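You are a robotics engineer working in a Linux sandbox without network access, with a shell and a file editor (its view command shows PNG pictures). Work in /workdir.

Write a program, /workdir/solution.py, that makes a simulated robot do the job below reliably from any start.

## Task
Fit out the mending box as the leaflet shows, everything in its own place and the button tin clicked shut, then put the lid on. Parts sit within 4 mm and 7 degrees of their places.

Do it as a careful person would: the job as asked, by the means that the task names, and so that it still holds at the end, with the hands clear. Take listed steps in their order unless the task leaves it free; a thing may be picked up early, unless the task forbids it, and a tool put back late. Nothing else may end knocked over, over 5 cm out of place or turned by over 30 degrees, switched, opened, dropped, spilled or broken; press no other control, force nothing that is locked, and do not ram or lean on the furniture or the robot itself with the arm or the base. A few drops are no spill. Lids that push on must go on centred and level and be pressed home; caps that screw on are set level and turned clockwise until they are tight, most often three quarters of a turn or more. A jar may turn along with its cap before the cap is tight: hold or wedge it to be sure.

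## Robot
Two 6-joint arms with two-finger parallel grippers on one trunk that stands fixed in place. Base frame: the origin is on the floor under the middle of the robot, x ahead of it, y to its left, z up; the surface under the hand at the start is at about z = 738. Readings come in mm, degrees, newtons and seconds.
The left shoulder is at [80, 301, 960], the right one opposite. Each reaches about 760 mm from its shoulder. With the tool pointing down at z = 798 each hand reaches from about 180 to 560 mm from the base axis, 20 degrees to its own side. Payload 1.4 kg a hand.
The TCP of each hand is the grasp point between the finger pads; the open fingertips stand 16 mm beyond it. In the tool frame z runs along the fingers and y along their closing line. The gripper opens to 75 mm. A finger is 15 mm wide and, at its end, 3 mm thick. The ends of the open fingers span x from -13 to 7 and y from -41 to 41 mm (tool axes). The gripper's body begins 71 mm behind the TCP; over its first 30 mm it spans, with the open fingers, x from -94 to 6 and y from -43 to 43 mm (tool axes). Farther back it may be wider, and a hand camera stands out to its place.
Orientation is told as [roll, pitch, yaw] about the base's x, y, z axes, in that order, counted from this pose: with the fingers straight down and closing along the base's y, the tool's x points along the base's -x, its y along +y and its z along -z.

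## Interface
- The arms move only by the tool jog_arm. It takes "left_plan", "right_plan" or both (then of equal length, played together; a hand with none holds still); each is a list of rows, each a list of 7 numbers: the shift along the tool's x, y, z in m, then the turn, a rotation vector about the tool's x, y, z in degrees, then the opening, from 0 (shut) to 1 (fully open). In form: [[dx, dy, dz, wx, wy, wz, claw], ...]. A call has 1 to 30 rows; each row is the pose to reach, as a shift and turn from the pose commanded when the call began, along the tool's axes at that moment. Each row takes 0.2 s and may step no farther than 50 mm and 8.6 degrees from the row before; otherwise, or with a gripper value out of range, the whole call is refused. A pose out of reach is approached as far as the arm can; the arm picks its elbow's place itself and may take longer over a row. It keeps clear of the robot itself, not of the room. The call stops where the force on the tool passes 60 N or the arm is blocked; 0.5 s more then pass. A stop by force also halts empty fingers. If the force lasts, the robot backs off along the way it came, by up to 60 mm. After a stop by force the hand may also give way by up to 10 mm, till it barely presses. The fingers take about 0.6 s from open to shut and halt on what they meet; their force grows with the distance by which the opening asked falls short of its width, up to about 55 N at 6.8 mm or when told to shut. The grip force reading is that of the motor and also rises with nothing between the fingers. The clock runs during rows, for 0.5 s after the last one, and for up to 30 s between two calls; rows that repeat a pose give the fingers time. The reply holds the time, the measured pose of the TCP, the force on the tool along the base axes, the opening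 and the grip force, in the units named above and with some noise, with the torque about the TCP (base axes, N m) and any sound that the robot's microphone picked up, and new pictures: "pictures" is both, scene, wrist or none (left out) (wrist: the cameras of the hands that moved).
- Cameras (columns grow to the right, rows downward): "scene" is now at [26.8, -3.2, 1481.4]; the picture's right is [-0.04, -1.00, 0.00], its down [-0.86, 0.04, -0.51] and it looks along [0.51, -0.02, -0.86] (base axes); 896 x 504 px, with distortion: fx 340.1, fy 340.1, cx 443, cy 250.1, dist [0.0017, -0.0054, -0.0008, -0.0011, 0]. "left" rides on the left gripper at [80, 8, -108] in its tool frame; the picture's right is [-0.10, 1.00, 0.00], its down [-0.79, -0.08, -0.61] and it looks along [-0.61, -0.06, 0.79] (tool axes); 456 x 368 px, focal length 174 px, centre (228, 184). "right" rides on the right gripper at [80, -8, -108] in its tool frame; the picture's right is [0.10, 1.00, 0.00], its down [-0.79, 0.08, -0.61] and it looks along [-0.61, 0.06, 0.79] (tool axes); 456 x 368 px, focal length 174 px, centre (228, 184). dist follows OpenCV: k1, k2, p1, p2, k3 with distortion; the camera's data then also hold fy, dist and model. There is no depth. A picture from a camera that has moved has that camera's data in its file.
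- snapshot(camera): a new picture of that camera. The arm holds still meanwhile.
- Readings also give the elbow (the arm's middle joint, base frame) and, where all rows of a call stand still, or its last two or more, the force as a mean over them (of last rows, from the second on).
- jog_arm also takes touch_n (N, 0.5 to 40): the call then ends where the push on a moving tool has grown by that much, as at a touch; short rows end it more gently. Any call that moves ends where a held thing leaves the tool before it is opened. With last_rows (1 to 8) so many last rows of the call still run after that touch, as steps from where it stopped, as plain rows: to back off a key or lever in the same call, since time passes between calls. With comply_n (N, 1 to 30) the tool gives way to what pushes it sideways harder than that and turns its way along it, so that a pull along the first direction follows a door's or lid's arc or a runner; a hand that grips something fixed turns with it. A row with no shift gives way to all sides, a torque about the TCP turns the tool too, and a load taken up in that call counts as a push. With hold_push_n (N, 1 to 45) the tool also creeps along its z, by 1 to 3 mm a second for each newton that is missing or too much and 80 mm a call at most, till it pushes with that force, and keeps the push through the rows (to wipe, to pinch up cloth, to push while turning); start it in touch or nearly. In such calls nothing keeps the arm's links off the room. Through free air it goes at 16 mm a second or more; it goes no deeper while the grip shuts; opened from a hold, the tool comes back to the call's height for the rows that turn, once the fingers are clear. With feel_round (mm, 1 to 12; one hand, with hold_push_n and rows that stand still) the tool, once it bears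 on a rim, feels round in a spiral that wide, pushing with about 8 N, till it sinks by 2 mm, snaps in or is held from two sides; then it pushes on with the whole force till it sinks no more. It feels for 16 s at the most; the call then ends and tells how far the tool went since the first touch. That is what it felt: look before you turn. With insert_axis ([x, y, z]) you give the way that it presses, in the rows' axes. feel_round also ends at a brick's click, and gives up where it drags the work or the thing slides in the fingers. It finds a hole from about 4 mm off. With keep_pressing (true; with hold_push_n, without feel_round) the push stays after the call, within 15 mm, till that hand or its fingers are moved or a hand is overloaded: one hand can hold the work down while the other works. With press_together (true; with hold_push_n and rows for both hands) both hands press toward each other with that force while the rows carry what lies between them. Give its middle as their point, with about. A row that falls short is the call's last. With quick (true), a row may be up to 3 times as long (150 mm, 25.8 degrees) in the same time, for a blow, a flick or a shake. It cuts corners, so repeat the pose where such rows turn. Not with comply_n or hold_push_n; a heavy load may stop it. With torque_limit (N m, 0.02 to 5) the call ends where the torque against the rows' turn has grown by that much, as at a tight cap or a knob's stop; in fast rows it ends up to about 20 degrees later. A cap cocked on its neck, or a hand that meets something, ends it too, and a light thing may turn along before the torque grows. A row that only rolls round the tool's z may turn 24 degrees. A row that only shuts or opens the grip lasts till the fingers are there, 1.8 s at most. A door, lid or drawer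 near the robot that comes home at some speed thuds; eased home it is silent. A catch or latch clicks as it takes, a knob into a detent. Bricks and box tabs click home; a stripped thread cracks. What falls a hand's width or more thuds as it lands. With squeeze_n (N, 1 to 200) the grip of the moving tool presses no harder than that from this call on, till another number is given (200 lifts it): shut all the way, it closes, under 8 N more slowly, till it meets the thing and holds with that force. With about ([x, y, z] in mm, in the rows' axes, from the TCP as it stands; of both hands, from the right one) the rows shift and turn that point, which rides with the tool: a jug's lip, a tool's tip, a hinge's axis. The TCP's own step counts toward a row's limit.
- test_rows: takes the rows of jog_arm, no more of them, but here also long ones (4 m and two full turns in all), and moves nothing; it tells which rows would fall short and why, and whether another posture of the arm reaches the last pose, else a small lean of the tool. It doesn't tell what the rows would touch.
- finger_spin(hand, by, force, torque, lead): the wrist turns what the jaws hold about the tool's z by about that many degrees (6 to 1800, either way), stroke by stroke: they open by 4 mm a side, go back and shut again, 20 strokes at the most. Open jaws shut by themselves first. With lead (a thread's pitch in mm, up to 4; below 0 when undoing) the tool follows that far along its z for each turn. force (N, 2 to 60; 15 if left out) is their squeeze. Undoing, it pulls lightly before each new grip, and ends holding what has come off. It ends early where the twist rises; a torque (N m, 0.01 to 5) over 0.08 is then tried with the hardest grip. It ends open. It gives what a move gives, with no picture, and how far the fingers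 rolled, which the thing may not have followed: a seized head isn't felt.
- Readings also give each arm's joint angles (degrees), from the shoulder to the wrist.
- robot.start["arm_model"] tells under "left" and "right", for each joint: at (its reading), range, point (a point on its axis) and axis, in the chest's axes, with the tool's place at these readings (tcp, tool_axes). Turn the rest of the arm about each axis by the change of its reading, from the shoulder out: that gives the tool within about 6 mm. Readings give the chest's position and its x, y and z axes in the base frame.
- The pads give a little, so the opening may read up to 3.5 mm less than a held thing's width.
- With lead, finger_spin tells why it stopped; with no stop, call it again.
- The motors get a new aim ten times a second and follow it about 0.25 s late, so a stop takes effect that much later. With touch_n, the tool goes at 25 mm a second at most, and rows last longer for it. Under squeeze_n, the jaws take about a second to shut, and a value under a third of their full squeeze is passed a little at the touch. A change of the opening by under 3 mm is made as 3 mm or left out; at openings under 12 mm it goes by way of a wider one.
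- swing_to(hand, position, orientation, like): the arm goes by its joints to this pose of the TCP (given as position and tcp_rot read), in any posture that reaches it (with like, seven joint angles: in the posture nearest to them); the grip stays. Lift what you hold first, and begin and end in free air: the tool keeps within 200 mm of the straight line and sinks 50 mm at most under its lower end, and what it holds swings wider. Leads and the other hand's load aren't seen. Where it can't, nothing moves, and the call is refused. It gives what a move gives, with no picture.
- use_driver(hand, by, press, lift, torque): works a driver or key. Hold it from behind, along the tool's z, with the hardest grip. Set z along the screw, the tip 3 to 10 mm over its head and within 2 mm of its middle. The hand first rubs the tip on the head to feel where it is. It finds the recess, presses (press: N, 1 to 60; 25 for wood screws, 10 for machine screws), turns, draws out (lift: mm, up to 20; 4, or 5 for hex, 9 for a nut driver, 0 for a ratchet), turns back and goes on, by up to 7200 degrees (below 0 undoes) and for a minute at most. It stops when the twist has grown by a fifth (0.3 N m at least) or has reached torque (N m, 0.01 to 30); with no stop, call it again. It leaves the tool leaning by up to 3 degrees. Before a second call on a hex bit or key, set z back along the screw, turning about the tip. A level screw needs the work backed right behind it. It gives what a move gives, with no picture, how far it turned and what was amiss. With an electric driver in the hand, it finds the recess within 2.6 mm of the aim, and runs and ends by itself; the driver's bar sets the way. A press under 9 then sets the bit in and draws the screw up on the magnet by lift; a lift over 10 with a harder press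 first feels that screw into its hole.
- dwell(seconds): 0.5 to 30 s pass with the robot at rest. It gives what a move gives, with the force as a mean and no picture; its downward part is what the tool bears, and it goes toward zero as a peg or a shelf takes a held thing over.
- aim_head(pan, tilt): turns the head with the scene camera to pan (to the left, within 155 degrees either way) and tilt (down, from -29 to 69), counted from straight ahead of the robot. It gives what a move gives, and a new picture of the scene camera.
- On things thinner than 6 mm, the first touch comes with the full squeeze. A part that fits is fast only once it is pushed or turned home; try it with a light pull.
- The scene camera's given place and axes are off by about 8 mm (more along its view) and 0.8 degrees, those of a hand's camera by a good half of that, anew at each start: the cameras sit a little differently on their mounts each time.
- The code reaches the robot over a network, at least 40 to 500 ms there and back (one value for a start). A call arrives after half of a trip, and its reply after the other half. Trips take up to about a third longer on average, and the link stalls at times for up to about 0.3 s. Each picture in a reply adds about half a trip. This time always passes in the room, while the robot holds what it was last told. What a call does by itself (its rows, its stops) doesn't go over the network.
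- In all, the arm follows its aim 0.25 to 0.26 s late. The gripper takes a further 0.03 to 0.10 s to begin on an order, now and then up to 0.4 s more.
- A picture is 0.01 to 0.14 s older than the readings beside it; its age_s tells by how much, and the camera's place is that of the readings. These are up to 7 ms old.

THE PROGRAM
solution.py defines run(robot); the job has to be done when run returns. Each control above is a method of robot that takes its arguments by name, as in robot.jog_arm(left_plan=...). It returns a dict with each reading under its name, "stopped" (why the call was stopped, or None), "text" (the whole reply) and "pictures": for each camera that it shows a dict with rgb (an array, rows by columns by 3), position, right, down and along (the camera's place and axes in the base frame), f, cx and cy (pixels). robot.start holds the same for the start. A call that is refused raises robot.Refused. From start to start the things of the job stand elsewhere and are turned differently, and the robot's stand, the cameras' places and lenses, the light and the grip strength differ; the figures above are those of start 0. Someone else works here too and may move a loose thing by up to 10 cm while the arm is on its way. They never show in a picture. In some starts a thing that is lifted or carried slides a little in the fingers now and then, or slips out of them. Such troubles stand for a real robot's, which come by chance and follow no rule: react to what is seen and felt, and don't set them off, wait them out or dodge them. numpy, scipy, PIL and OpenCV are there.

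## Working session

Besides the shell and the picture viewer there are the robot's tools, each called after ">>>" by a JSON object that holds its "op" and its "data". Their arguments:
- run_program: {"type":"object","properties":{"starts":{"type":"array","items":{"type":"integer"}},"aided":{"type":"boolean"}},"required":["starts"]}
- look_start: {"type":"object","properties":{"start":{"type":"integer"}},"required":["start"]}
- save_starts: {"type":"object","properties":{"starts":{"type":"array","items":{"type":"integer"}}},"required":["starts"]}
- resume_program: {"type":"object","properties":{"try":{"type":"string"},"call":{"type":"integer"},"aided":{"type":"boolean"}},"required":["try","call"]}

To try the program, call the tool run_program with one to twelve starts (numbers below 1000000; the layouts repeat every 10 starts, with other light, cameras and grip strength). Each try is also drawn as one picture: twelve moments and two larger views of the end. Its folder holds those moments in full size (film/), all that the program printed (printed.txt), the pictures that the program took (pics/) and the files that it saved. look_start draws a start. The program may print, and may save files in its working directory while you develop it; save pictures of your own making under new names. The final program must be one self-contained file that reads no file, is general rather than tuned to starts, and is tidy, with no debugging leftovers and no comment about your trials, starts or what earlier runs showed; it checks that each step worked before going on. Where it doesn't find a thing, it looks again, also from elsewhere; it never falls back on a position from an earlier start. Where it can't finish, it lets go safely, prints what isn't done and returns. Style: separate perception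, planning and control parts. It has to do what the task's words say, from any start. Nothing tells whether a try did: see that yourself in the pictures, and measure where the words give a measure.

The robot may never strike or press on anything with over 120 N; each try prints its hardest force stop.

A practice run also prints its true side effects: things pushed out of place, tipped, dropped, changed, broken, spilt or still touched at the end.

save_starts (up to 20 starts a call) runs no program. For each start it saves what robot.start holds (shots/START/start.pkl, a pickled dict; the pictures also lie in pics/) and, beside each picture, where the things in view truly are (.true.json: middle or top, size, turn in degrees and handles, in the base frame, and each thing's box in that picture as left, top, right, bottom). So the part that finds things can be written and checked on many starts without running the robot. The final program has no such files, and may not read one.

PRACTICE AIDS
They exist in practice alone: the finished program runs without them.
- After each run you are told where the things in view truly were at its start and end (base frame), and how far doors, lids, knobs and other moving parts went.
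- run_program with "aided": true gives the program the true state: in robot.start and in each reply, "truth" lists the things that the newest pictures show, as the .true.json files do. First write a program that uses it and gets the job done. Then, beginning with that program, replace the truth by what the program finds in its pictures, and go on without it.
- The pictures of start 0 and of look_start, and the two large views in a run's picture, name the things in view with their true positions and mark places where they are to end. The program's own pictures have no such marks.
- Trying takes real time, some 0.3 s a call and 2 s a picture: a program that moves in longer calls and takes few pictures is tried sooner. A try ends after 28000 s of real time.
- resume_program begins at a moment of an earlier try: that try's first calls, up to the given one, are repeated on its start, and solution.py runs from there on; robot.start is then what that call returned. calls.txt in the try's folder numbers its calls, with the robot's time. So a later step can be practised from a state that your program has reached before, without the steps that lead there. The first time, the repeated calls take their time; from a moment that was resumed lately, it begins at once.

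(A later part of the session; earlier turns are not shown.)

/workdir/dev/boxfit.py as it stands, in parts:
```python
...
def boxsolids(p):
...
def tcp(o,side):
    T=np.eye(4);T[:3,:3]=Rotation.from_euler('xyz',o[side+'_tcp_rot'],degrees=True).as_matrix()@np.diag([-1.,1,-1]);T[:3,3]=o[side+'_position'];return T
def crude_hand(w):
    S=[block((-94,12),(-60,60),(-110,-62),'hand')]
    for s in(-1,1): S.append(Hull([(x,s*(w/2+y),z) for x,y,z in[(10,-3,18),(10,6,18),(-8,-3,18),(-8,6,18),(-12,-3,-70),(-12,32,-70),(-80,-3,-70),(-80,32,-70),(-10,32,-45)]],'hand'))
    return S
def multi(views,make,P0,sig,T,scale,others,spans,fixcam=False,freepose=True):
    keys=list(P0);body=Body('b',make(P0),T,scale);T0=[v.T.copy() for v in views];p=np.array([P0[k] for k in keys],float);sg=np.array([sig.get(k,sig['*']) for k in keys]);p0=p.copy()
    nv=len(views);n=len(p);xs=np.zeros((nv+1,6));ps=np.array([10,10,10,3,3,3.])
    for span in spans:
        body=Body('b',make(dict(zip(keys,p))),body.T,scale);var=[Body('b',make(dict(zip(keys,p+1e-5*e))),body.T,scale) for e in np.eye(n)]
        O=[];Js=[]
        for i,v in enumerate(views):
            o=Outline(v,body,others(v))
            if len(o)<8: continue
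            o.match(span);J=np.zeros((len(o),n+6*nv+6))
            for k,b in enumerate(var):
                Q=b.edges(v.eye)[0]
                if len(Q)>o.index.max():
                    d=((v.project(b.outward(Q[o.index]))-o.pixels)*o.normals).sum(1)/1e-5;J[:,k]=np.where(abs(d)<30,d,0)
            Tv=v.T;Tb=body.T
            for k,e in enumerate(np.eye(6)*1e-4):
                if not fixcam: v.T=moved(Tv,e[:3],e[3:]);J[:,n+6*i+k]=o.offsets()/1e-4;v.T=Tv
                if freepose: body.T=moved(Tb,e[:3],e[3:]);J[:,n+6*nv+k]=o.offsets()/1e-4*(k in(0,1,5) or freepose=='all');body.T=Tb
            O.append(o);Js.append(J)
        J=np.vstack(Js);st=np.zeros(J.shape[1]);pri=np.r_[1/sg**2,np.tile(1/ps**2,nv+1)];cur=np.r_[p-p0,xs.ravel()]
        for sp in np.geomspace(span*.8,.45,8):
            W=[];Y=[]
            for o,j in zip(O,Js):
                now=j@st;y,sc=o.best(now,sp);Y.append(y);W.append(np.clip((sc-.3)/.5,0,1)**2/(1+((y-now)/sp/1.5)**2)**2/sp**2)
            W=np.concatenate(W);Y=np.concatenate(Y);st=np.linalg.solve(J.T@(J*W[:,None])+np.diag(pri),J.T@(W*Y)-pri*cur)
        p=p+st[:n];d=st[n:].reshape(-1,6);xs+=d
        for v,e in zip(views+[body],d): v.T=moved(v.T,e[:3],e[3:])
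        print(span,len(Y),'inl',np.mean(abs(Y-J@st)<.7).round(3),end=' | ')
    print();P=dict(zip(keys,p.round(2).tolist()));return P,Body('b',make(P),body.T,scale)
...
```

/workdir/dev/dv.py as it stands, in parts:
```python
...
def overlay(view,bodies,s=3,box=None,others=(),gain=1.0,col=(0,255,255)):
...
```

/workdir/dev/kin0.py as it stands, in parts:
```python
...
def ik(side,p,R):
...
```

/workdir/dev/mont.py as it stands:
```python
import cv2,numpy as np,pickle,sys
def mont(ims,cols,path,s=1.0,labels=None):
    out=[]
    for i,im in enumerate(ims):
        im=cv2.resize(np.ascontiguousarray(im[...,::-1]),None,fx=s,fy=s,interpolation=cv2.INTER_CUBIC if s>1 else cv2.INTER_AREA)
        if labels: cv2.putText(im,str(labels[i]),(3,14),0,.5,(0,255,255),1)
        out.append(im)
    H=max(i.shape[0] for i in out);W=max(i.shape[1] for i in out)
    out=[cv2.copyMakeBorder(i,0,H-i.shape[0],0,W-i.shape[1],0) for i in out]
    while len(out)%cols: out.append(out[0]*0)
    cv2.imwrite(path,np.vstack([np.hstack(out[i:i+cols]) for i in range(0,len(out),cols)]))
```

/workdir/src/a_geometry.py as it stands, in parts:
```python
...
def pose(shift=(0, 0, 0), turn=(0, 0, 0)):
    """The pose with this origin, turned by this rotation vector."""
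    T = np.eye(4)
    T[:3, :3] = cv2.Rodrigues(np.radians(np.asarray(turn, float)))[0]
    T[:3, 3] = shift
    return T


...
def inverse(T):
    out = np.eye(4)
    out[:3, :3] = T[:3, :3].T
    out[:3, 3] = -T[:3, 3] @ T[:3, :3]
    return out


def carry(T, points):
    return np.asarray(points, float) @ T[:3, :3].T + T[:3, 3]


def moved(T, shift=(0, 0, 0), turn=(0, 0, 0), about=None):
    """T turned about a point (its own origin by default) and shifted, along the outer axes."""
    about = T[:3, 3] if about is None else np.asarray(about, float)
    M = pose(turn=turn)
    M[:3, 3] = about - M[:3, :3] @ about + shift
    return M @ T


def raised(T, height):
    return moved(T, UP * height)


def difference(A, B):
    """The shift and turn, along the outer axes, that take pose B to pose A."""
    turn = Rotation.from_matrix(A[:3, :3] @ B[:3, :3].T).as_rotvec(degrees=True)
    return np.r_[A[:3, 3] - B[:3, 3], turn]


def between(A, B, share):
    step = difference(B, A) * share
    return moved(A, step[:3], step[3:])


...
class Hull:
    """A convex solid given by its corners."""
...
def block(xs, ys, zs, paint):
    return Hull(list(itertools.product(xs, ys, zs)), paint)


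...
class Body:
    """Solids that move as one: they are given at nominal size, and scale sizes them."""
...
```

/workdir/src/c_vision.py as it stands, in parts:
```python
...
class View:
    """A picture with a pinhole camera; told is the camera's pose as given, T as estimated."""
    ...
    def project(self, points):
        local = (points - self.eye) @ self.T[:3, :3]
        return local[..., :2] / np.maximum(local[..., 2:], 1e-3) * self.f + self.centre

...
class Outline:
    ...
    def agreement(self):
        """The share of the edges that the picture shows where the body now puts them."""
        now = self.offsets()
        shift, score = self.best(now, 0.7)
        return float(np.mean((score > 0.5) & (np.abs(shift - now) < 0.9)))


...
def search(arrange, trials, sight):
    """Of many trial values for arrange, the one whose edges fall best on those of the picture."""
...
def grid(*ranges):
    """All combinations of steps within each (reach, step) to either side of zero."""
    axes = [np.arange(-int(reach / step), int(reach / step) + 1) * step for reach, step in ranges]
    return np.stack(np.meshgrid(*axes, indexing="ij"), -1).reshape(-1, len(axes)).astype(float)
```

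View /workdir/v/a.png

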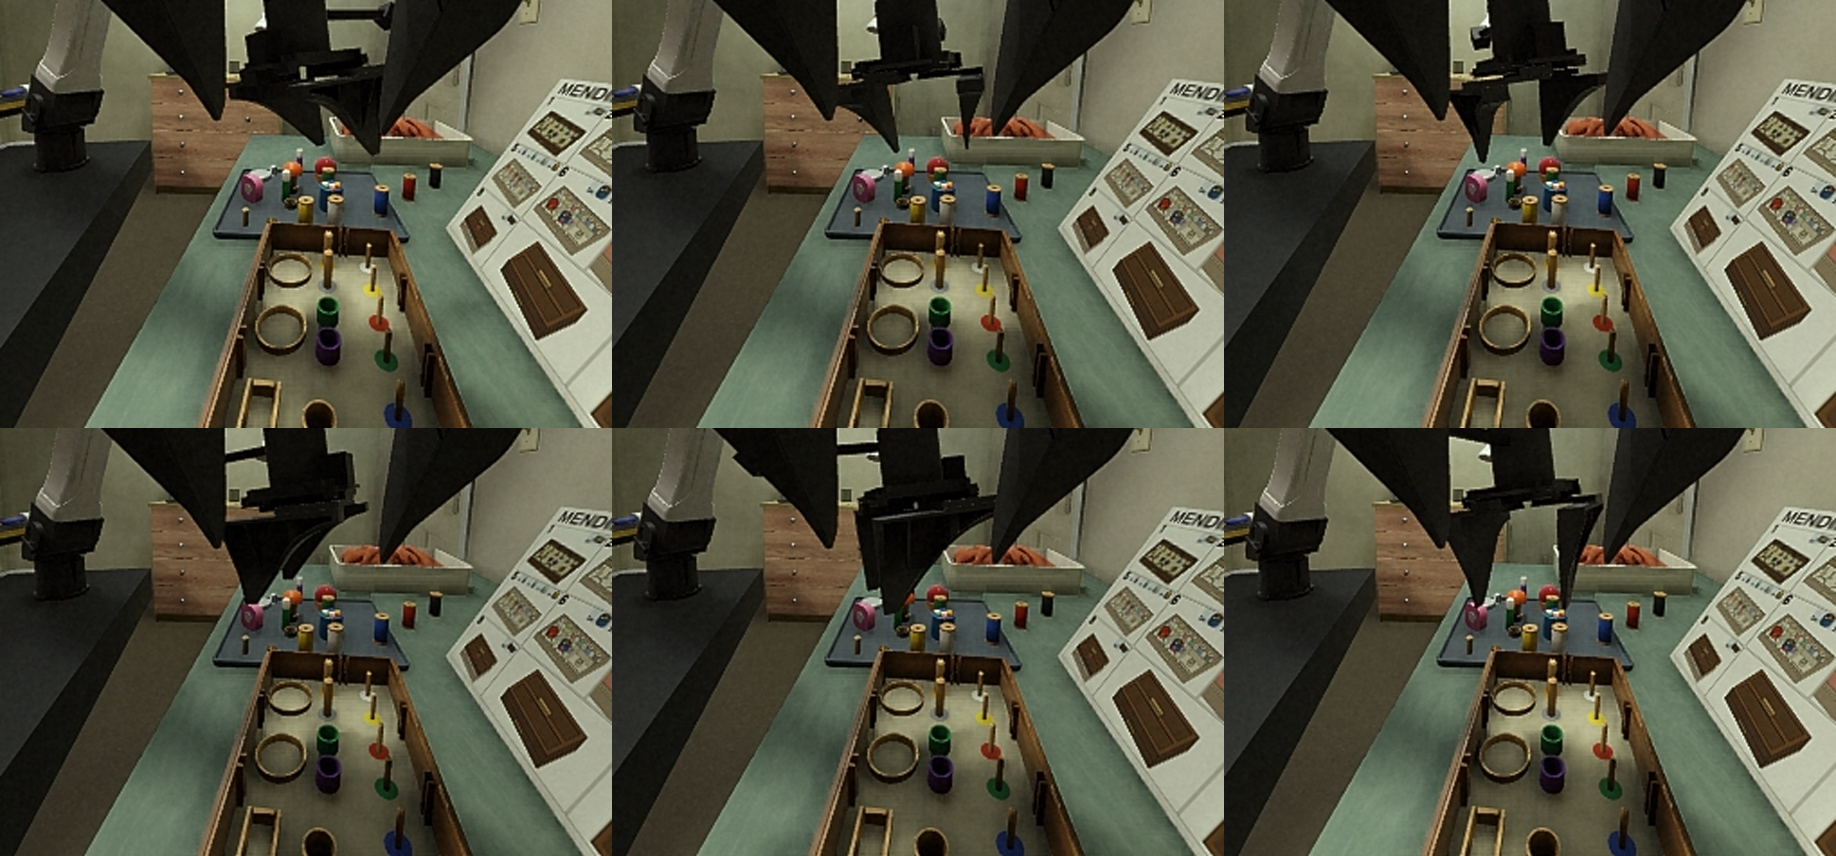

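View /workdir/v/b.png

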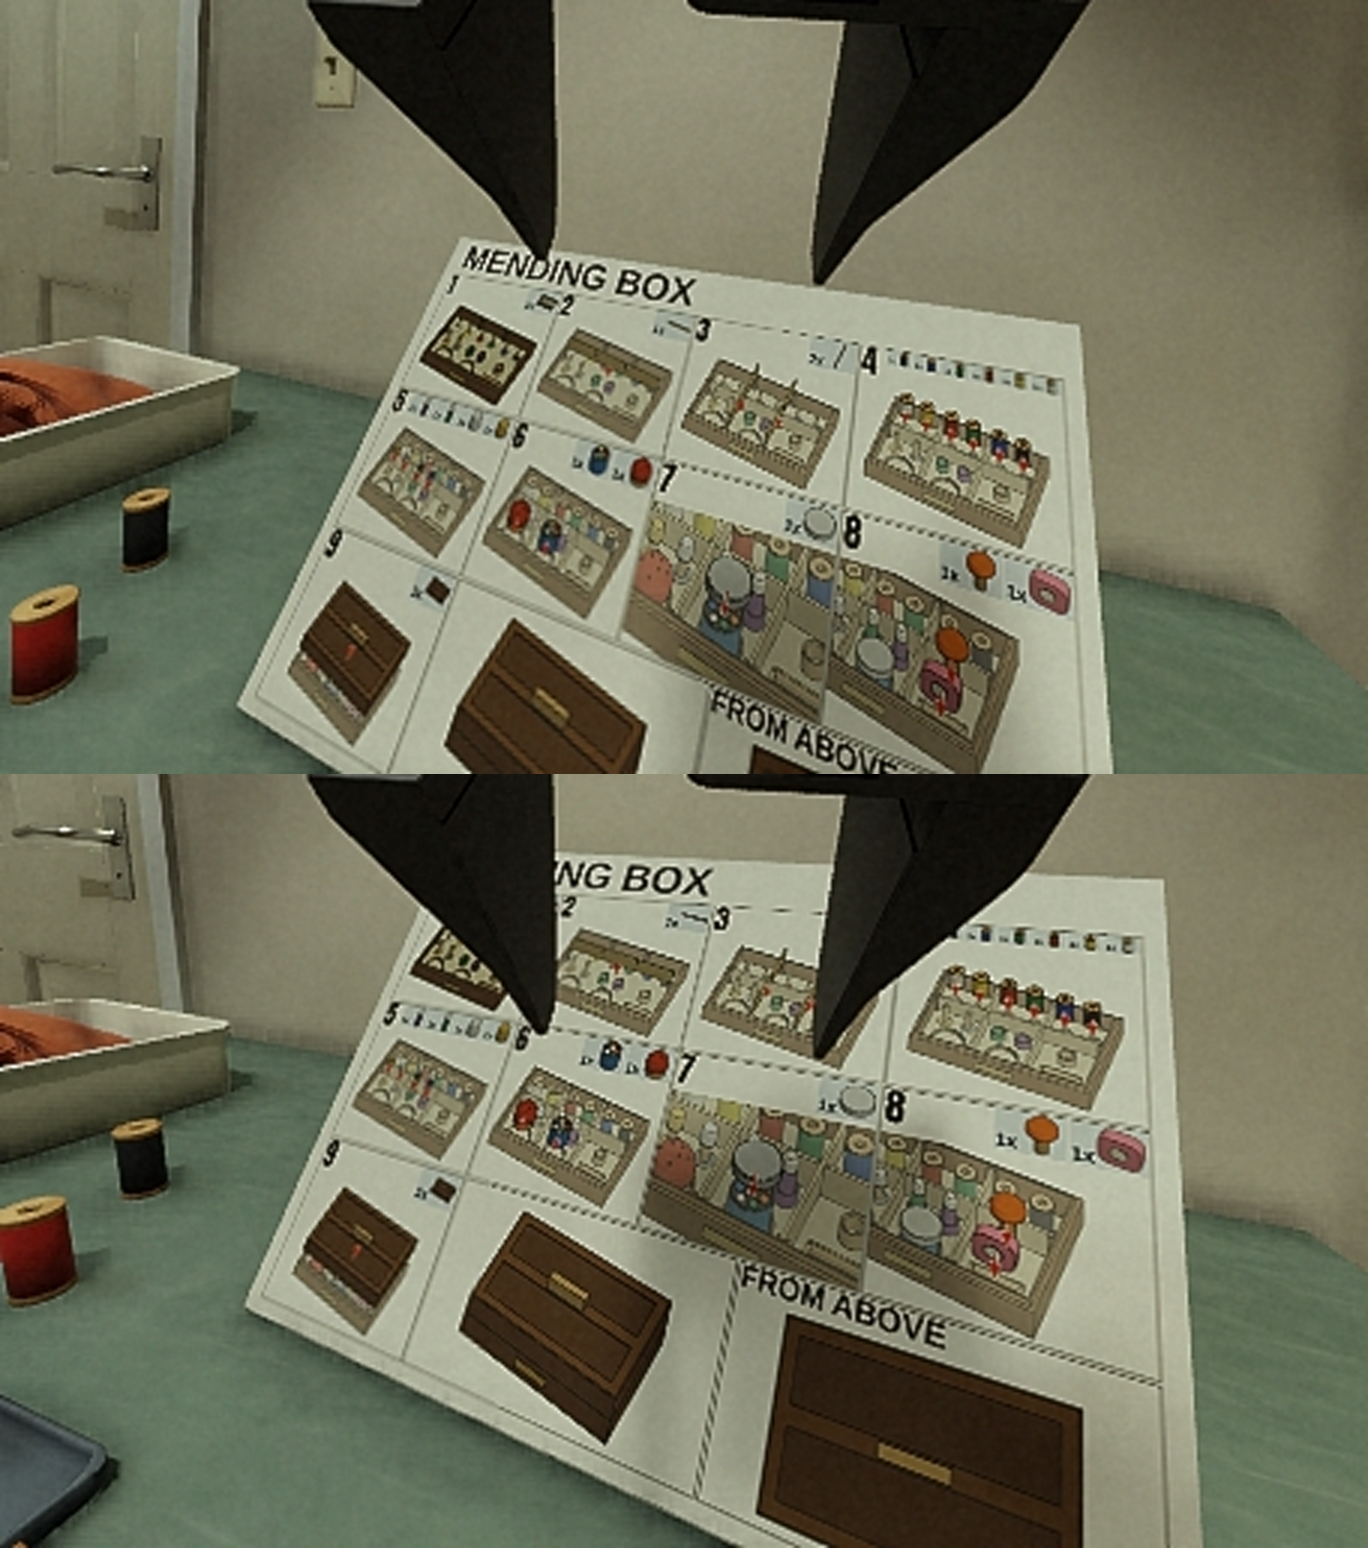

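```bash
cd /workdir
cat > dev/armfit.py <<'E'
exec(open('/workdir/dev/boxfit.py').read().split("if __name__")[0])
P,_=pickle.load(open('dev/box.pkl','rb'))
for k in 'sh top fl st pt nt mt tt ct ft rt'.split(): P[k]+=3.64
out={}
for s in range(10):
    log=pickle.load(open(f'runs/004_start{s}/log.pkl','rb'))
    b=log[5]['truth'][0];sc=(b['size'][0]+b['size'][1])/480
    box=Body('b',boxsolids(P),pose((*b['centre'][:2],b['centre'][2]-29*sc),(0,0,b['yaw'])),sc)
    views=[];oth=lambda v:[v.hand.at(v.T@v.rel)] if v.rel is not None else [];ag=[]
    for i,o in enumerate(log):
        if not(i in(3,4,5) or o.get('tag')=='box'): continue
        (c,pic),=o['pictures'].items();v=View(pic);v.i=i;v.side=c;v.rel=None
        if c!='scene': H=tcp(o,c);v.rel=inverse(v.T)@H;v.hand=Body('hand',crude_hand(o[c+'_grip_width']));W=carry(H,(-44,0,-100))
        else: W=v.eye.copy()
        def arr(x): v.T=moved(v.told,(0,0,0),x,W)
        search(arr,grid(*[(7,.7) if c!='scene' else (2,.25)]*3),(v,box,oth(v)));T1=v.T
        def arr(x): v.T=moved(T1,x[:3]*12,x[3:]*3,W)
        x,C,O=fit(arr,6,lambda:[(v,box,oth(v))],(8,6,4,2));v.ag=O[0].agreement();ag.append(v.ag);views.append(v)
    P2,_=multi([v for v in views if v.side!='scene'],boxsolids,P,{'*':2,'fl':.01,'s3':.01,'sy':.01,'cx':.01},box.T,sc,oth,(3,2,2),freepose=False)
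    print(s,np.round(ag,1).min(),np.mean(ag).round(2))
    out[s]=(P2,[(v.i,v.side,v.T,v.told,v.ag,log[v.i].get(v.side+'_joint angles'),tcp(log[v.i],v.side) if v.rel is not None else None,log[v.i].get(v.side+'_contact_force')) for v in views],log[0]['arm_model'])
pickle.dump(out,open('dev/arm.pkl','wb'))
print({k:(round(np.mean([o[0][k] for o in out.values()]),2).item(),round(np.std([o[0][k] for o in out.values()]),1).item()) for k in P})
E
python3 dev/armfit.py | grep -v inl
```

```text
0 0.6 0.72
1 0.7 0.75
2 0.7 0.76
3 0.6 0.71
4 0.6 0.68
5 0.6 0.68
6 0.7 0.75
7 0.6 0.72
8 0.6 0.69
9 0.7 0.76
{'ix': (135.0, 0.1), 'iy': (84.96, 0.0), 'lx': (137.29, 0.4), 'ly': (87.32, 0.2), 'sh': (47.69, 0.2), 'top': (54.47, 0.2), 'fl': (12.0, 0.0), 's1': (21.0, 0.0), 's2': (69.01, 0.0), 's3': (111.02, 0.0), 'sy': (53.02, 0.0), 'st': (44.8, 0.1), 'sr': (2.96, 0.0), 'dr': (10.62, 0.1), 'p1': (70.0, 0.0), 'p2': (110.02, 0.1), 'py': (-3.06, 0.1), 'pt': (57.89, 0.1), 'pr': (5.43, 0.0), 'pdr': (11.82, 0.0), 'nx': (20.03, 0.0), 'ny': (-3.04, 0.0), 'nt': (28.93, 0.3), 'nr': (11.8, 0.1), 'nb': (8.87, 0.3), 'mx': (90.07, 0.0), 'my': (-11.04, 0.1), 'mt': (31.46, 0.1), 'mr': (12.88, 0.0), 'mb': (10.73, 0.1), 'ty': (-52.11, 0.2), 'tt': (20.32, 0.3), 'tr': (26.86, 0.1), 'tb': (23.4, 0.1), 'cx': (-90.05, 0.0), 'cy': (-51.99, 0.3), 'ct': (19.95, 0.2), 'cr': (29.18, 0.2), 'cb': (25.8, 0.1), 'fx': (90.12, 0.2), 'fy': (-58.06, 0.1), 'fw': (30.34, 0.1), 'fd': (14.62, 0.1), 'ft': (23.48, 0.3), 'fth': (4.04, 0.3), 'rx': (45.01, 0.0), 'ry': (19.9, 0.0), 'rt': (53.6, 0.1), 'rg': (3.84, 0.3), 'rw': (2.45, 0.3), 'rd': (5.67, 0.1)}
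```

```bash
cd /workdir && cat > dev/armfit2.py <<'E'
exec(open('/workdir/dev/dv.py').read())
from scipy.optimize import least_squares
import kin0
D=pickle.load(open('dev/arm.pkl','rb'))
def chain(side,q):
    s=1 if side=='left' else -1
    T=pose((60,300*s,960),(0,0,q[0]));F=[(T,2)]
    T=T@pose((20,0,0),(0,q[1],0));F.append((T,1))
    T=T@pose((0,0,264),(0,q[2],0));F.append((T,1))
    T=T@pose((-60,0,245),(0,q[3],0));F.append((T,1))
    T=T@pose((0,0,73.9),(q[4],0,0));F.append((T,0))
    T=T@pose((0,0,0),(0,0,q[5]));F.append((T,2))
    return F,T@pose((44,0,166.4))
def Q(side,H):
    s=1 if side=='left' else -1;j=kin0.ik(side,H[:3,3],H[:3,:3]);return np.array([-s*j[0],j[1],j[3],j[4],-s*(j[5]-90),-s*j[6]])
MASS=[(1,1.3,(0,0,132)),(2,.9,(-54,0,122)),(3,.46,(0,0,55)),(4,.35,(0,0,0)),(5,.6,(0,0,70))]
def torque(F):
    t=np.zeros(6)
    for k,m,c in MASS:
        P=carry(F[k][0],c)
        for j in range(k+1): t[j]+=np.cross(P-F[j][0][:3,3],[0,0,-9.81e-3*m])@F[j][0][:3,F[j][1]]
    return t
if __name__=='__main__':
  for mode in(0,1):
    print('mode',mode);ALL=[]
    for s in range(10):
        V=[v for v in D[s][1] if v[1]!='scene'];qs=[Q(v[1],v[6]) for v in V];ts=[torque(chain(v[1],q)[0]) for v,q in zip(V,qs)]
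        rel=[inverse(chain(v[1],q)[1])@v[3] for v,q in zip(V,qs)]
        c=np.mean([v[6][:3,3] for v in V],0)
        def err(x):
            E=[]
            for v,q,t,r in zip(V,qs,ts,rel):
                y=x[4:].reshape(2,-1)[int(v[1]=='right')]
                H=moved(chain(v[1],q+y[:6]+mode*y[12:18]*t)[1],x[:3],(0,0,x[3]),c)
                E.append(difference(v[2]@inverse(r@pose(y[6:9],y[9:12])),H))
            return np.array(E)
        pr=np.r_[.5,.5,.5,.4,np.tile([3]*6+[3,3,4]+[.4]*3+[1]*6,2)]
        r=least_squares(lambda x:np.r_[(err(x)/[.5,.5,.5,.15,.15,.15]).ravel(),x/pr],np.zeros(40))
        E=err(r.x);ALL.append(E)
        if mode:
          for k in(0,1): y=r.x[4:].reshape(2,-1)[k];print(s,'LR'[k],'off',y[:6].round(1),'mount',y[6:12].round(1),'c',y[13:17],'rms',E[14-14*k:28-14*k].std(0))
    print(np.vstack(ALL).std(0))
  print(np.c_[ALL[3][:14],ALL[3][14:]].round(1))
E
python3 dev/armfit2.py
```

```text
mode 0
[0.96 1.24 0.83 0.13 0.15 0.21]
mode 1
0 L off [ 0.9  2.  -3.5  1.9  1.1 -0.9] mount [  1.4  -1.3 -11.2  -0.5   0.1  -0. ] c [-0.04  0.39 -0.08 -0.09] rms [0.79 1.04 0.75 0.1  0.14 0.25]
0 R off [-0.5  0.2 -3.8  1.1 -1.3 -0.2] mount [-0.3  1.7  3.2  0.1  0.2  0.2] c [ 0.03  0.69 -0.11  0.06] rms [0.79 0.91 0.63 0.08 0.12 0.18]
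1 L off [ 0.5 -3.   0.6 -1.9  2.5  2.4] mount [ 4.2  0.5  3.1 -0.1 -0.1 -0.2] c [ 0.13  0.35 -0.06 -0.03] rms [0.48 1.09 0.53 0.14 0.14 0.14]
1 R off [ 0.8 -0.3 -1.1 -0.2  2.2 -0.2] mount [-2.2  0.8 -0.4  0.  -0.1  0. ] c [ 0.06  0.12  0.07 -0.03] rms [0.71 1.09 0.58 0.06 0.11 0.11]
2 L off [ 0.3  1.2 -2.9  0.7  0.4  2.1] mount [-3.   1.  -2.2  0.7  0.1  0.3] c [-0.05  0.46 -0.43 -0.12] rms [1.08 1.27 0.62 0.1  0.13 0.26]
2 R off [ 0.5 -5.6  9.1 -5.  -2.3  0.3] mount [ 3.1 -0.   2.1 -0.3  0.2 -0.1] c [ 0.25 -0.79  0.85 -0.3 ] rms [2.33 3.38 0.78 0.1  0.18 0.52]
3 L off [-0.5  1.1  0.3  0.3 -1.6  1.7] mount [ 3.7 -1.  -5.3 -0.  -0.3 -0.3] c [ 0.   -0.22  0.11 -0.02] rms [0.72 0.67 0.62 0.14 0.11 0.2 ]
3 R off [-1.5  1.7 -1.3  1.9 -1.9 -1.1] mount [ 0.1  0.7 -6.3  0.4  0.2  0.1] c [-0.01  0.01  0.27 -0.07] rms [0.73 0.7  0.68 0.08 0.12 0.21]
4 L off [ 0.6  4.1 -3.3  4.2 -0.9  1.3] mount [-4.3  0.4 -0.7  0.7 -0.1  0.2] c [-0.19  0.03  0.21  0.09] rms [1.04 1.75 0.71 0.18 0.2  0.13]
4 R off [ 0.6  0.1 -1.3 -0.4  0.5 -1.6] mount [ 4.9 -1.1 -1.6  0.3  0.2 -0.2] c [ 0.    0.32 -0.02 -0.01] rms [0.92 0.78 0.59 0.05 0.09 0.14]
5 L off [ 0.5  2.3 -7.1  4.  -1.2 -0.6] mount [-0.8 -3.  -4.1  0.2 -0.3 -0.2] c [0.03 0.56 0.23 0.05] rms [0.89 0.82 0.84 0.1  0.11 0.18]
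5 R off [ 0.2 -4.   2.6 -2.7 -0.2  4.1] mount [-2.   2.7  0.5 -0.6  0.1  0.3] c [ 0.22 -0.    0.43 -0.02] rms [0.77 0.87 0.66 0.13 0.25 0.19]
6 L off [ 1.   1.5 -3.5  1.9  1.   1.6] mount [-0.6 -1.7 -3.7 -0.1 -0.1 -0. ] c [-0.01  0.45 -0.11 -0.15] rms [0.67 0.61 0.61 0.13 0.1  0.14]
6 R off [ 0.  -1.9  0.9 -0.9  0.   1.3] mount [-1.2 -1.3 -3.4 -0.1 -0.2 -0.1] c [ 0.13  0.02  0.41 -0.07] rms [0.45 0.79 0.65 0.08 0.1  0.13]
7 L off [-1.  -6.4  2.3 -3.7 -1.2 -1.9] mount [ 5.6 -0.7  3.  -0.6  0.4 -0. ] c [ 0.28  0.37  0.19 -0.06] rms [1.08 1.47 0.93 0.24 0.22 0.16]
7 R off [ 0.   2.3 -3.5  2.3  1.6  1.1] mount [ 0.1  0.8 -3.6  0.  -0.1 -0. ] c [-0.07  0.14  0.22 -0.  ] rms [0.83 0.87 0.52 0.09 0.1  0.11]
8 L off [ 0.4 -0.7 -0.1  0.3  0.4 -0.7] mount [ 2.5 -1.9 -0.8 -0.1 -0.5 -0.5] c [0.08 0.02 0.49 0.02] rms [0.51 0.91 0.61 0.09 0.18 0.29]
8 R off [-0.5  1.9 -2.3  1.4  0.6  0.2] mount [ 1.5  2.8 -7.5  0.2  0.1  0. ] c [-0.05  0.26 -0.17 -0.05] rms [0.74 0.75 0.53 0.09 0.14 0.24]
9 L off [ 0.1 -2.5  0.3 -0.7 -0.1 -2.4] mount [-0.5 -6.2  2.   0.4  0.2  0.1] c [ 0.11  0.23  0.39 -0.1 ] rms [0.46 0.93 0.45 0.1  0.09 0.18]
9 R off [ 0.3  2.2 -4.7  0.8  1.1 -3.2] mount [ 2.2  0.2  1.8 -0.4  0.1 -0.1] c [-0.13  0.66  0.21 -0.13] rms [0.95 1.25 0.5  0.1  0.08 0.13]
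[0.94 1.25 0.65 0.12 0.15 0.21]
[[-0.3  0.7 -0.  -0.  -0.1 -0.  -0.1 -0.2  0.7 -0.1  0.2  0. ]
 [-1.   0.4  1.1 -0.1  0.   0.2 -0.8 -0.7  1.   0.1 -0.  -0.2]
 [ 0.8  0.4  0.6  0.  -0.2 -0.1  0.7 -0.1  0.4  0.  -0.2  0.1]
 [ 1.2 -0.6 -0.2 -0.1  0.2 -0.1  1.6  0.4 -0.1  0.5  0.2  0.2]
 [ 0.9 -0.1 -1.  -0.1  0.2 -0.   0.9 -0.1 -0.3  0.1  0.   0.3]
 [-0.4 -0.3 -0.4 -0.1 -0.1 -0.4 -0.5  0.2 -0.6  0.1  0.   0.3]
 [ 0.   0.1 -0.8  0.1 -0.   0.6 -0.7 -1.4 -0.7 -0.   0.  -0.5]
 [ 0.5 -0.2  0.3  0.1 -0.1 -0.1  0.1 -0.2  0.5 -0.1 -0.1 -0.1]
 [ 0.7 -1.3 -0.8 -0.1  0.1 -0.1  0.1  0.8 -0.6 -0.  -0.   0. ]
 [-0.7  1.5  0.2  0.  -0.1  0.1 -0.7 -1.1  0.2 -0.  -0.1 -0.2]
 [ 0.8 -0.9  0.7  0.  -0.  -0.1 -1.1 -0.8 -0.6  0.1 -0.1 -0.2]
 [-0.8  0.6 -0.1 -0.1  0.1  0.1  0.5  0.7  0.4 -0.  -0.1  0.1]
 [-0.9  0.4 -0.6 -0.1  0.   0.   0.2  0.6 -0.9  0.1  0.   0.1]
 [-0.3  0.7  1.1 -0.  -0.1  0.   0.5  0.5  0.8 -0.  -0.1  0.1]]
```

```bash
cd /workdir && cat > dev/armfit3.py <<'E'
exec(open('/workdir/dev/armfit2.py').read().split("if __name__")[0])
ALL=[];PL=[];CC=[];OF=[]
for s in range(10):
    log=pickle.load(open(f'runs/004_start{s}/log.pkl','rb'))
    st={}
    for side in SIDES:
        b=np.zeros(6);Hp=tcp(log[0],side);qp=Q(side,Hp)
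        for i,o in enumerate(log[:46]):
            H=tcp(o,side)
            for f in np.linspace(.2,1,5):
                try:q=Q(side,between(Hp,H,f))
                except: continue
                b=np.clip(b+(q-qp)/.2,-1,1);qp=q
            Hp=H;st[side,i]=b
    V=[v for v in D[s][1] if v[1]!='scene'];qs=[Q(v[1],v[6]) for v in V];ts=[torque(chain(v[1],q)[0]) for v,q in zip(V,qs)]
    rel=[inverse(chain(v[1],q)[1])@v[3] for v,q in zip(V,qs)]
    c=np.mean([v[6][:3,3] for v in V],0)
    def err(x):
        E=[]
        for v,q,t,r in zip(V,qs,ts,rel):
            y=x[4:].reshape(2,-1)[int(v[1]=='right')]
            H=moved(chain(v[1],q+y[:6]+y[12:18]*t-y[18:24]*st[v[1],v[0]])[1],x[:3],(0,0,x[3]),c)
            E.append(difference(v[2]@inverse(r@pose(y[6:9],y[9:12])),H))
        return np.array(E)
    pr=np.r_[.5,.5,.5,.4,np.tile([1,1,1,2,2,2]+[3,3,5]+[.4]*3+[.3]*6+[.3]*6,2)]
    r=least_squares(lambda x:np.r_[(err(x)/[.4,.4,.4,.1,.1,.1]).ravel(),x/pr],np.zeros(52))
    E=err(r.x);ALL.append(E)
    for k in(0,1): y=r.x[4:].reshape(2,-1)[k];PL.append(y[18:]);CC.append(y[12:18]);OF.append(y[:12])
    print(s,E.std(0),PL[-2],PL[-1])
print(np.vstack(ALL).std(0));print('play',np.mean(PL,0),np.std(PL,0));print('c',np.mean(CC,0),np.std(CC,0));print('off',np.mean(OF,0),np.std(OF,0));print(np.mean(ts,0),np.std(ts,0))
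print(rel[0],rel[-1])
E
python3 dev/armfit3.py
```

```text
Traceback (most recent call last):
  File "/workdir/dev/armfit3.py", line 7, in <module>
    b=np.zeros(6);Hp=tcp(log[0],side);qp=Q(side,Hp)
                     ^^^
NameError: name 'tcp' is not defined
```

```bash
cd /workdir && cat >> dev/dv.py <<'E'
def tcp(o,side):
    T=np.eye(4);T[:3,:3]=Rotation.from_euler('xyz',o[side+'_tcp_rot'],degrees=True).as_matrix()@np.diag([-1.,1,-1]);T[:3,3]=o[side+'_position'];return T
E
python3 dev/armfit3.py
```

```text
0 [0.59 0.63 0.51 0.08 0.13 0.14] [0.13 0.1  0.03 0.05 0.01 0.13] [ 0.1   0.05 -0.    0.02  0.01  0.07]
1 [0.46 0.87 0.42 0.09 0.11 0.11] [0.08 0.05 0.02 0.03 0.01 0.04] [ 0.08  0.04 -0.01  0.01  0.07  0.01]
2 [1.64 2.47 0.75 0.12 0.13 0.38] [ 0.12  0.02 -0.08  0.    0.    0.11] [ 0.11 -0.    0.    0.08 -0.15  0.07]
3 [0.4  0.47 0.31 0.1  0.11 0.17] [0.12 0.1  0.07 0.07 0.02 0.08] [0.09 0.1  0.06 0.09 0.01 0.08]
4 [0.7  0.89 0.62 0.13 0.12 0.12] [ 0.21  0.04 -0.02  0.02  0.05 -0.01] [0.09 0.06 0.02 0.01 0.1  0.02]
5 [0.66 0.62 0.54 0.09 0.18 0.14] [ 0.09  0.07 -0.05  0.04  0.09  0.08] [ 0.05  0.06  0.04  0.02 -0.05  0.1 ]
6 [0.37 0.51 0.29 0.09 0.08 0.11] [0.08 0.1  0.02 0.04 0.14 0.03] [0.07 0.08 0.02 0.01 0.03 0.03]
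7 [0.79 0.99 0.63 0.15 0.15 0.12] [0.05 0.09 0.07 0.14 0.05 0.06] [ 0.08  0.05 -0.03  0.05  0.08  0.03]
8 [0.39 0.52 0.37 0.08 0.13 0.18] [0.13 0.09 0.06 0.08 0.1  0.17] [0.11 0.07 0.05 0.07 0.01 0.13]
9 [0.48 0.67 0.35 0.09 0.07 0.11] [ 0.11  0.03 -0.03  0.01  0.06  0.03] [ 0.11 -0.01 -0.1  -0.02 -0.05  0.03]
[0.74 1.03 0.5  0.1  0.13 0.18]
play [0.1  0.06 0.01 0.04 0.03 0.06] [0.03 0.03 0.05 0.04 0.06 0.05]
c [-0.    0.07  0.04  0.12  0.    0.  ] [0.   0.08 0.19 0.17 0.01 0.  ]
off [ 0.14 -0.35 -0.53  0.24  0.03  0.22  0.61  0.05 -2.37  0.04 -0.01 -0.04] [0.64 1.89 1.74 2.13 1.34 1.66 2.57 1.98 3.63 0.37 0.22 0.21]
[ 0.   11.76  5.06  0.42 -0.   -0.  ] [0.   0.66 0.3  0.31 0.   0.  ]
[[   0.1    -0.79   -0.61   80.19]
 [   1.      0.08    0.06   -9.29]
 [   0.     -0.61    0.79 -108.42]
 [   0.      0.      0.      1.  ]] [[  -0.1    -0.79   -0.61   79.52]
 [   1.     -0.08   -0.06    8.29]
 [  -0.     -0.61    0.79 -107.51]
 [   0.      0.      0.      1.  ]]
```

```bash
cd /workdir && cat > dev/hand1.py <<'E'
exec(open('/workdir/dev/boxfit.py').read().split("if __name__")[0])
P=pickle.load(open('dev/arm.pkl','rb'))[3][0]
log=pickle.load(open(f'runs/004_start3/log.pkl','rb'))
b=log[5]['truth'][0];sc=(b['size'][0]+b['size'][1])/480
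box=Body('b',boxsolids(P),pose((*b['centre'][:2],b['centre'][2]-29*sc),(0,0,b['yaw'])),sc)
def loc(o,c):
    v=View(o['pictures'][c]);H=tcp(o,c);v.rel=inverse(v.T)@H;v.hand=Body('hand',crude_hand(o[c+'_grip_width']));W=carry(H,(-44,0,-100));oth=lambda v:[v.hand.at(v.T@v.rel)]
    def arr(x): v.T=moved(v.told,(0,0,0),x,W)
    search(arr,grid(*[(7,.7)]*3),(v,box,oth(v)));T1=v.T
    def arr(x): v.T=moved(T1,x[:3]*12,x[3:]*3,W)
    x,C,O=fit(arr,6,lambda:[(v,box,oth(v))],(8,6,4,2));print(c,round(O[0].agreement(),2),len(O[0]),end=' ');return v
out=[]
for i in range(47,59):
    r=loc(log[i],'right');l=loc(log[i],'left')
    H=l.T@inverse(pose((3.7,-1,-5.3),(0,-.3,-.3)))@l.rel
    r.T=inverse(H)@r.T;print(i,r.eye);out.append((i,r.T,log[i]['left_grip_width']))
pickle.dump(out,open('dev/hand1.pkl','wb'))
E
python3 dev/hand1.py
cat > dev/hand2.py <<'E'
exec(open('/workdir/dev/dv.py').read())
log=pickle.load(open(f'runs/004_start3/log.pkl','rb'));O={i:(T,w) for i,T,w in pickle.load(open('dev/hand1.pkl','rb'))}
def rect(i,ax,c):
    v=View(log[i]['pictures']['right']);v.T=O[i][0];s=3.4
    a,z=np.meshgrid(np.arange(-110,110,1/s),np.arange(-150,30,1/s))
    Pn=np.stack([a,a*0+c,z] if ax==0 else [a*0+c,a,z],-1)
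    im=np.clip((cv2.remap(v.rgb,np.float32(v.project(Pn)),None,cv2.INTER_CUBIC).clip(0)/120)**.6*255,0,255).astype(np.uint8)
    for u in range(-100,110,20):
        for w in range(-140,30,20): cv2.circle(im,(int((u+110)*s),int((w+150)*s)),3 if u==0 or w==0 else 1,(255,0,0),-1)
    return im
mont([rect(54,0,0),rect(58,0,0),rect(48,1,0),rect(52,1,0)],2,'v/a.png')
E
python3 dev/hand2.py
```

```text
right 0.83 914 left 0.66 1226 47 [-231.97  229.06  -76.65]
right 0.82 914 left 0.67 1214 48 [-329.92   61.6   -78.84]
right 0.84 914 left 0.69 1223 49 [-302.69 -137.76  -78.43]
right 0.83 914 left 0.77 1236 50 [-151.91 -272.13  -80.17]
right 0.83 914 left 0.73 1165 51 [  50.04 -281.18  -79.57]
right 0.82 914 left 0.66 1118 52 [ 233.31 -104.77  -79.29]
right 0.83 914 left 0.63 1008 53 [ 234.49 -103.17  -76.69]
right 0.83 914 left 0.77 1219 54 [  54.   -278.32  -78.87]
right 0.83 914 left 0.78 1213 55 [-146.52 -275.43  -79.42]
right 0.83 914 left 0.72 1124 56 [-300.24 -143.19  -79.54]
right 0.83 914 left 0.64 1061 57 [-331.42   57.12  -78.19]
right 0.83 914 left 0.64 1099 58 [-226.67  228.5   -76.93]
```

View /workdir/v/a.png

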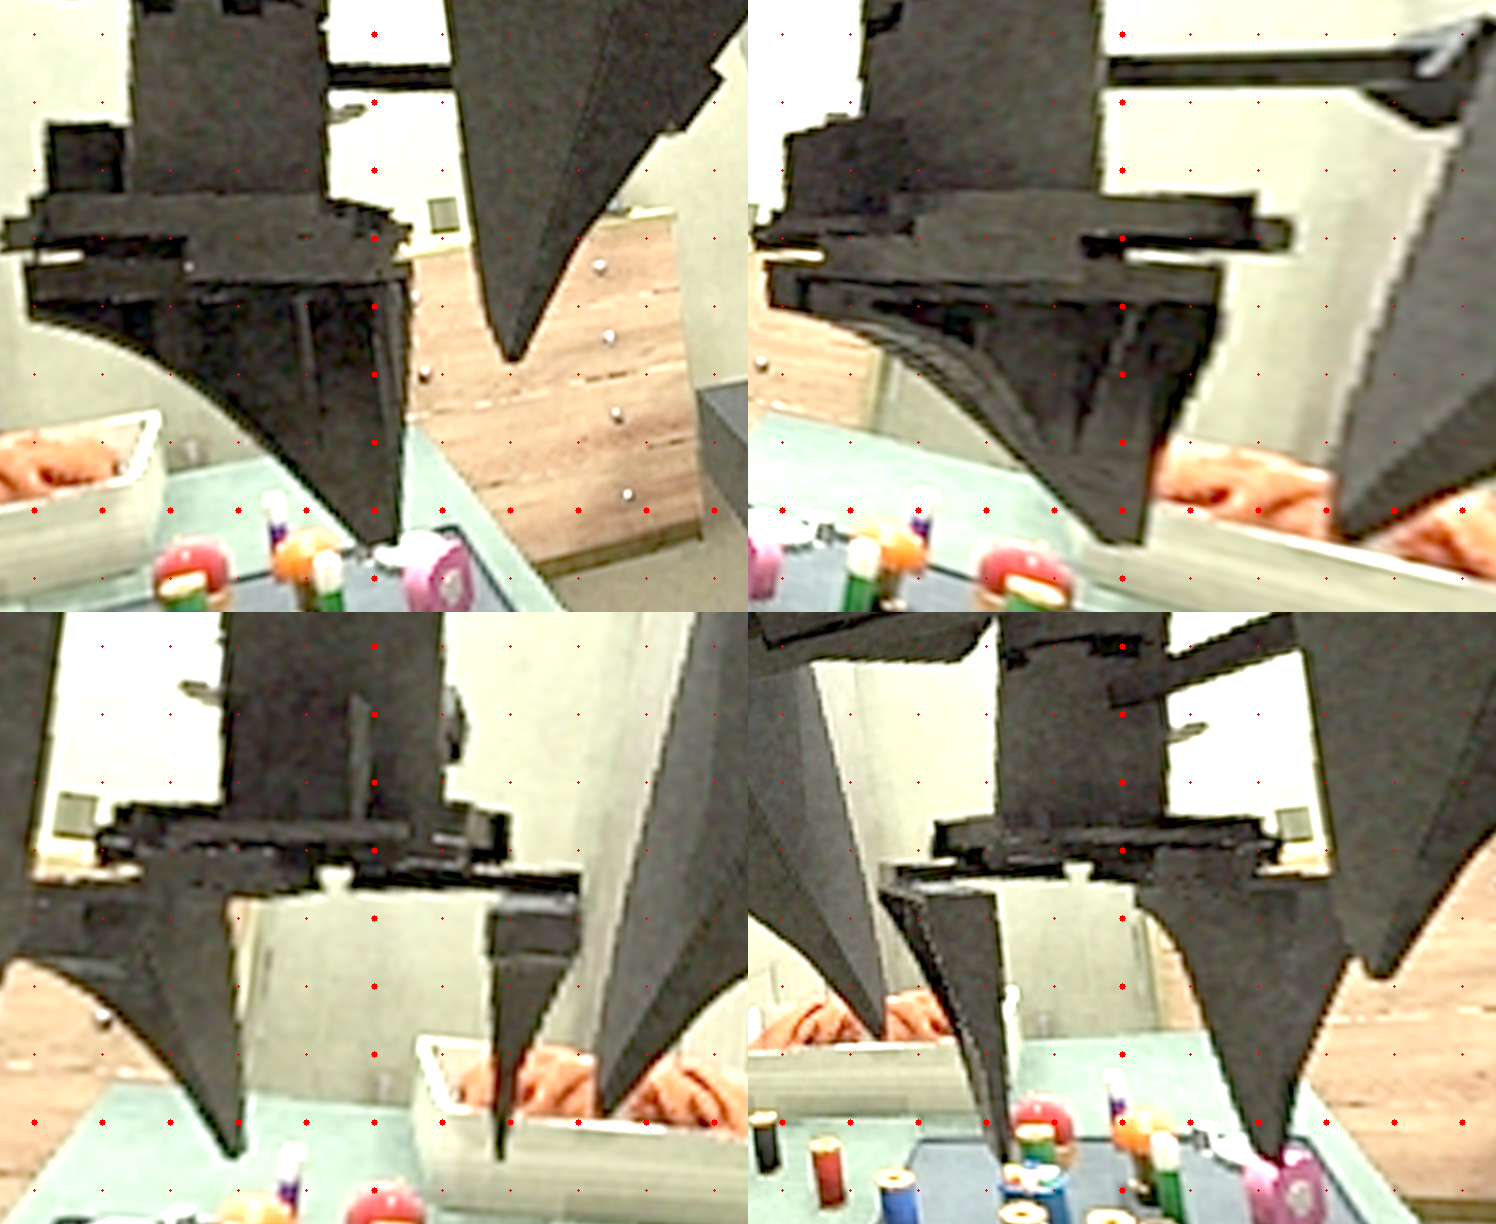

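```bash
cd /workdir && cat > dev/hand3.py <<'E'
exec(open('/workdir/dev/boxfit.py').read().split("if __name__")[0].replace('ps=np.array([10,10,10,3,3,3.])','ps=np.array([.5,.5,.5,.05,.05,.05])'))
H0=dict(z0=16,b0=-4,f0=6,t0=3,z1=-12,b1=-30,f1=6,t1=8,z2=-40,b2=-66,f2=6,t2=22,z3=-53,b3=-92,f3=6,t3=26,z4=-65,tb1=8,tb2=20)
def hs(p,w=75):
    S=[]
    sec=[(p['z0'],p['b0'],p['f0'],p['t0'],p['t0']),(p['z1'],p['b1'],p['f1'],p['t1'],p['tb1']),(p['z2'],p['b2'],p['f2'],p['t2'],p['tb2']),(p['z3'],p['b3'],p['f3'],p['t3'],p['t3']),(p['z4'],p['b3'],p['f3'],p['t3'],p['t3'])]
    for s in(-1,1):
        for a,b in zip(sec,sec[1:]): S.append(Hull([(x,s*(w/2+y),z) for z,xb,xf,t,tb in(a,b) for x in(xb,xf) for y in(0,t)],'hand'))
    return S
views=[]
for s in range(10):
    log=pickle.load(open(f'runs/004_start{s}/log.pkl','rb'))
    for c in SIDES:
        L=[o for o in log[:45] if c in o.get('pictures',{}) and o[c+'_grip_width']>74]
        v=View(L[0]['pictures'][c]);v.rgb=np.mean([o['pictures'][c]['rgb'] for o in L],0).astype(np.float32);v.T=inverse(tcp(L[0],c))@v.T;v.told=v.T.copy();views.append(v)
log=pickle.load(open(f'runs/004_start3/log.pkl','rb'))
for i,T,w in pickle.load(open('dev/hand1.pkl','rb'))[:6]:
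    v=View(log[i]['pictures']['right']);v.T=raised(T,5.3);v.told=v.T.copy();views.append(v)
body=Body('x',[block((-94,6),(-43,43),(-100,-62),'hand')],np.eye(4))
P,h=multi(views,hs,H0,{'*':3,'z0':.05,'f0':.2},np.eye(4),1,lambda v:[body],(10,8,6,4,3,3,2,2,2),freepose=False)
print(P);D=np.array([difference(v.T,v.told) for v in views]);print(D[:20].mean(0),D[:20].std(0));print(np.c_[D[:20:2],D[1:20:2]].round(1));print(D[20:].mean(0));print(np.array([v.told[:3,3] for v in views[:6]]))
mont([overlay(views[i],[h],3,(70,140,390,330),[body],1.8) for i in(6,7)],2,'v/a.png')
ims=[]
for s,i,box in[(1,44,(150,60,380,240)),(8,44,(20,40,250,220)),(5,39,(130,40,360,220)),(7,44,(60,60,290,240)),(0,43,(140,50,370,230)),(6,44,(60,60,290,240))]:
    log=pickle.load(open(f'runs/004_start{s}/log.pkl','rb'));ims.append(overlay(View(log[i]['pictures']['left']),[],2.6,box,gain=1.2)[::-1,::-1])
mont(ims,3,'v/b.png')
E
python3 dev/hand3.py
```

```text
10 2293 inl 0.483 | 8 2319 inl 0.533 | 6 2300 inl 0.547 | 4 2305 inl 0.57 | 3 2305 inl 0.588 | 3 2305 inl 0.585 | 2 2305 inl 0.597 | 2 2314 inl 0.598 | 2 2341 inl 0.597 | 
{'z0': 15.97, 'b0': -5.33, 'f0': 5.93, 't0': 1.09, 'z1': -12.75, 'b1': -28.59, 'f1': 5.04, 't1': 7.22, 'z2': -41.37, 'b2': -58.69, 'f2': 5.41, 't2': 18.95, 'z3': -53.37, 'b3': -93.29, 'f3': 5.19, 't3': 24.53, 'z4': -68.0, 'tb1': 8.0, 'tb2': 20.0}
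[ 0.09 -0.15  0.13  0.    0.    0.  ] [1.4  1.24 0.87 0.02 0.03 0.03]
[[ 0.1  0.2  0.1 -0.   0.  -0.  -2.7  0.3 -0.5  0.  -0.  -0. ]
 [-0.6  0.7 -0.9 -0.  -0.  -0.  -1.6 -2.6  0.6  0.  -0.   0.1]
 [ 0.  -2.7  1.1  0.   0.   0.1 -1.1 -0.2 -0.7 -0.  -0.   0. ]
 [ 0.8  1.5 -0.7 -0.  -0.  -0.   1.2 -0.4  0.5 -0.   0.   0. ]
 [ 1.  -1.7  0.3  0.   0.   0.  -1.1  1.  -0.6 -0.  -0.  -0. ]
 [ 3.2 -0.6  0.4  0.   0.1  0.  -0.4  0.1 -0.4  0.  -0.  -0. ]
 [ 2.  -0.2  1.7 -0.   0.   0.   0.6 -1.9 -0.   0.   0.   0. ]
 [-0.5 -0.3 -0.2  0.  -0.   0.  -0.5 -0.  -1.1  0.  -0.  -0. ]
 [-0.1  2.   1.2 -0.   0.  -0.   0.9  1.  -0.4  0.   0.  -0. ]
 [ 2.3 -0.   2.2 -0.   0.1  0.  -1.6  0.8  0.1 -0.  -0.  -0. ]]
[-0.25  0.24  0.    0.01  0.01  0.07]
[[  79.35    8.02 -107.44]
 [  79.64   -9.17 -108.39]
 [  79.58    8.01 -107.33]
 [  79.67   -9.22 -108.52]
 [  79.77    8.09 -107.67]
 [  79.9    -9.47 -108.54]]
```

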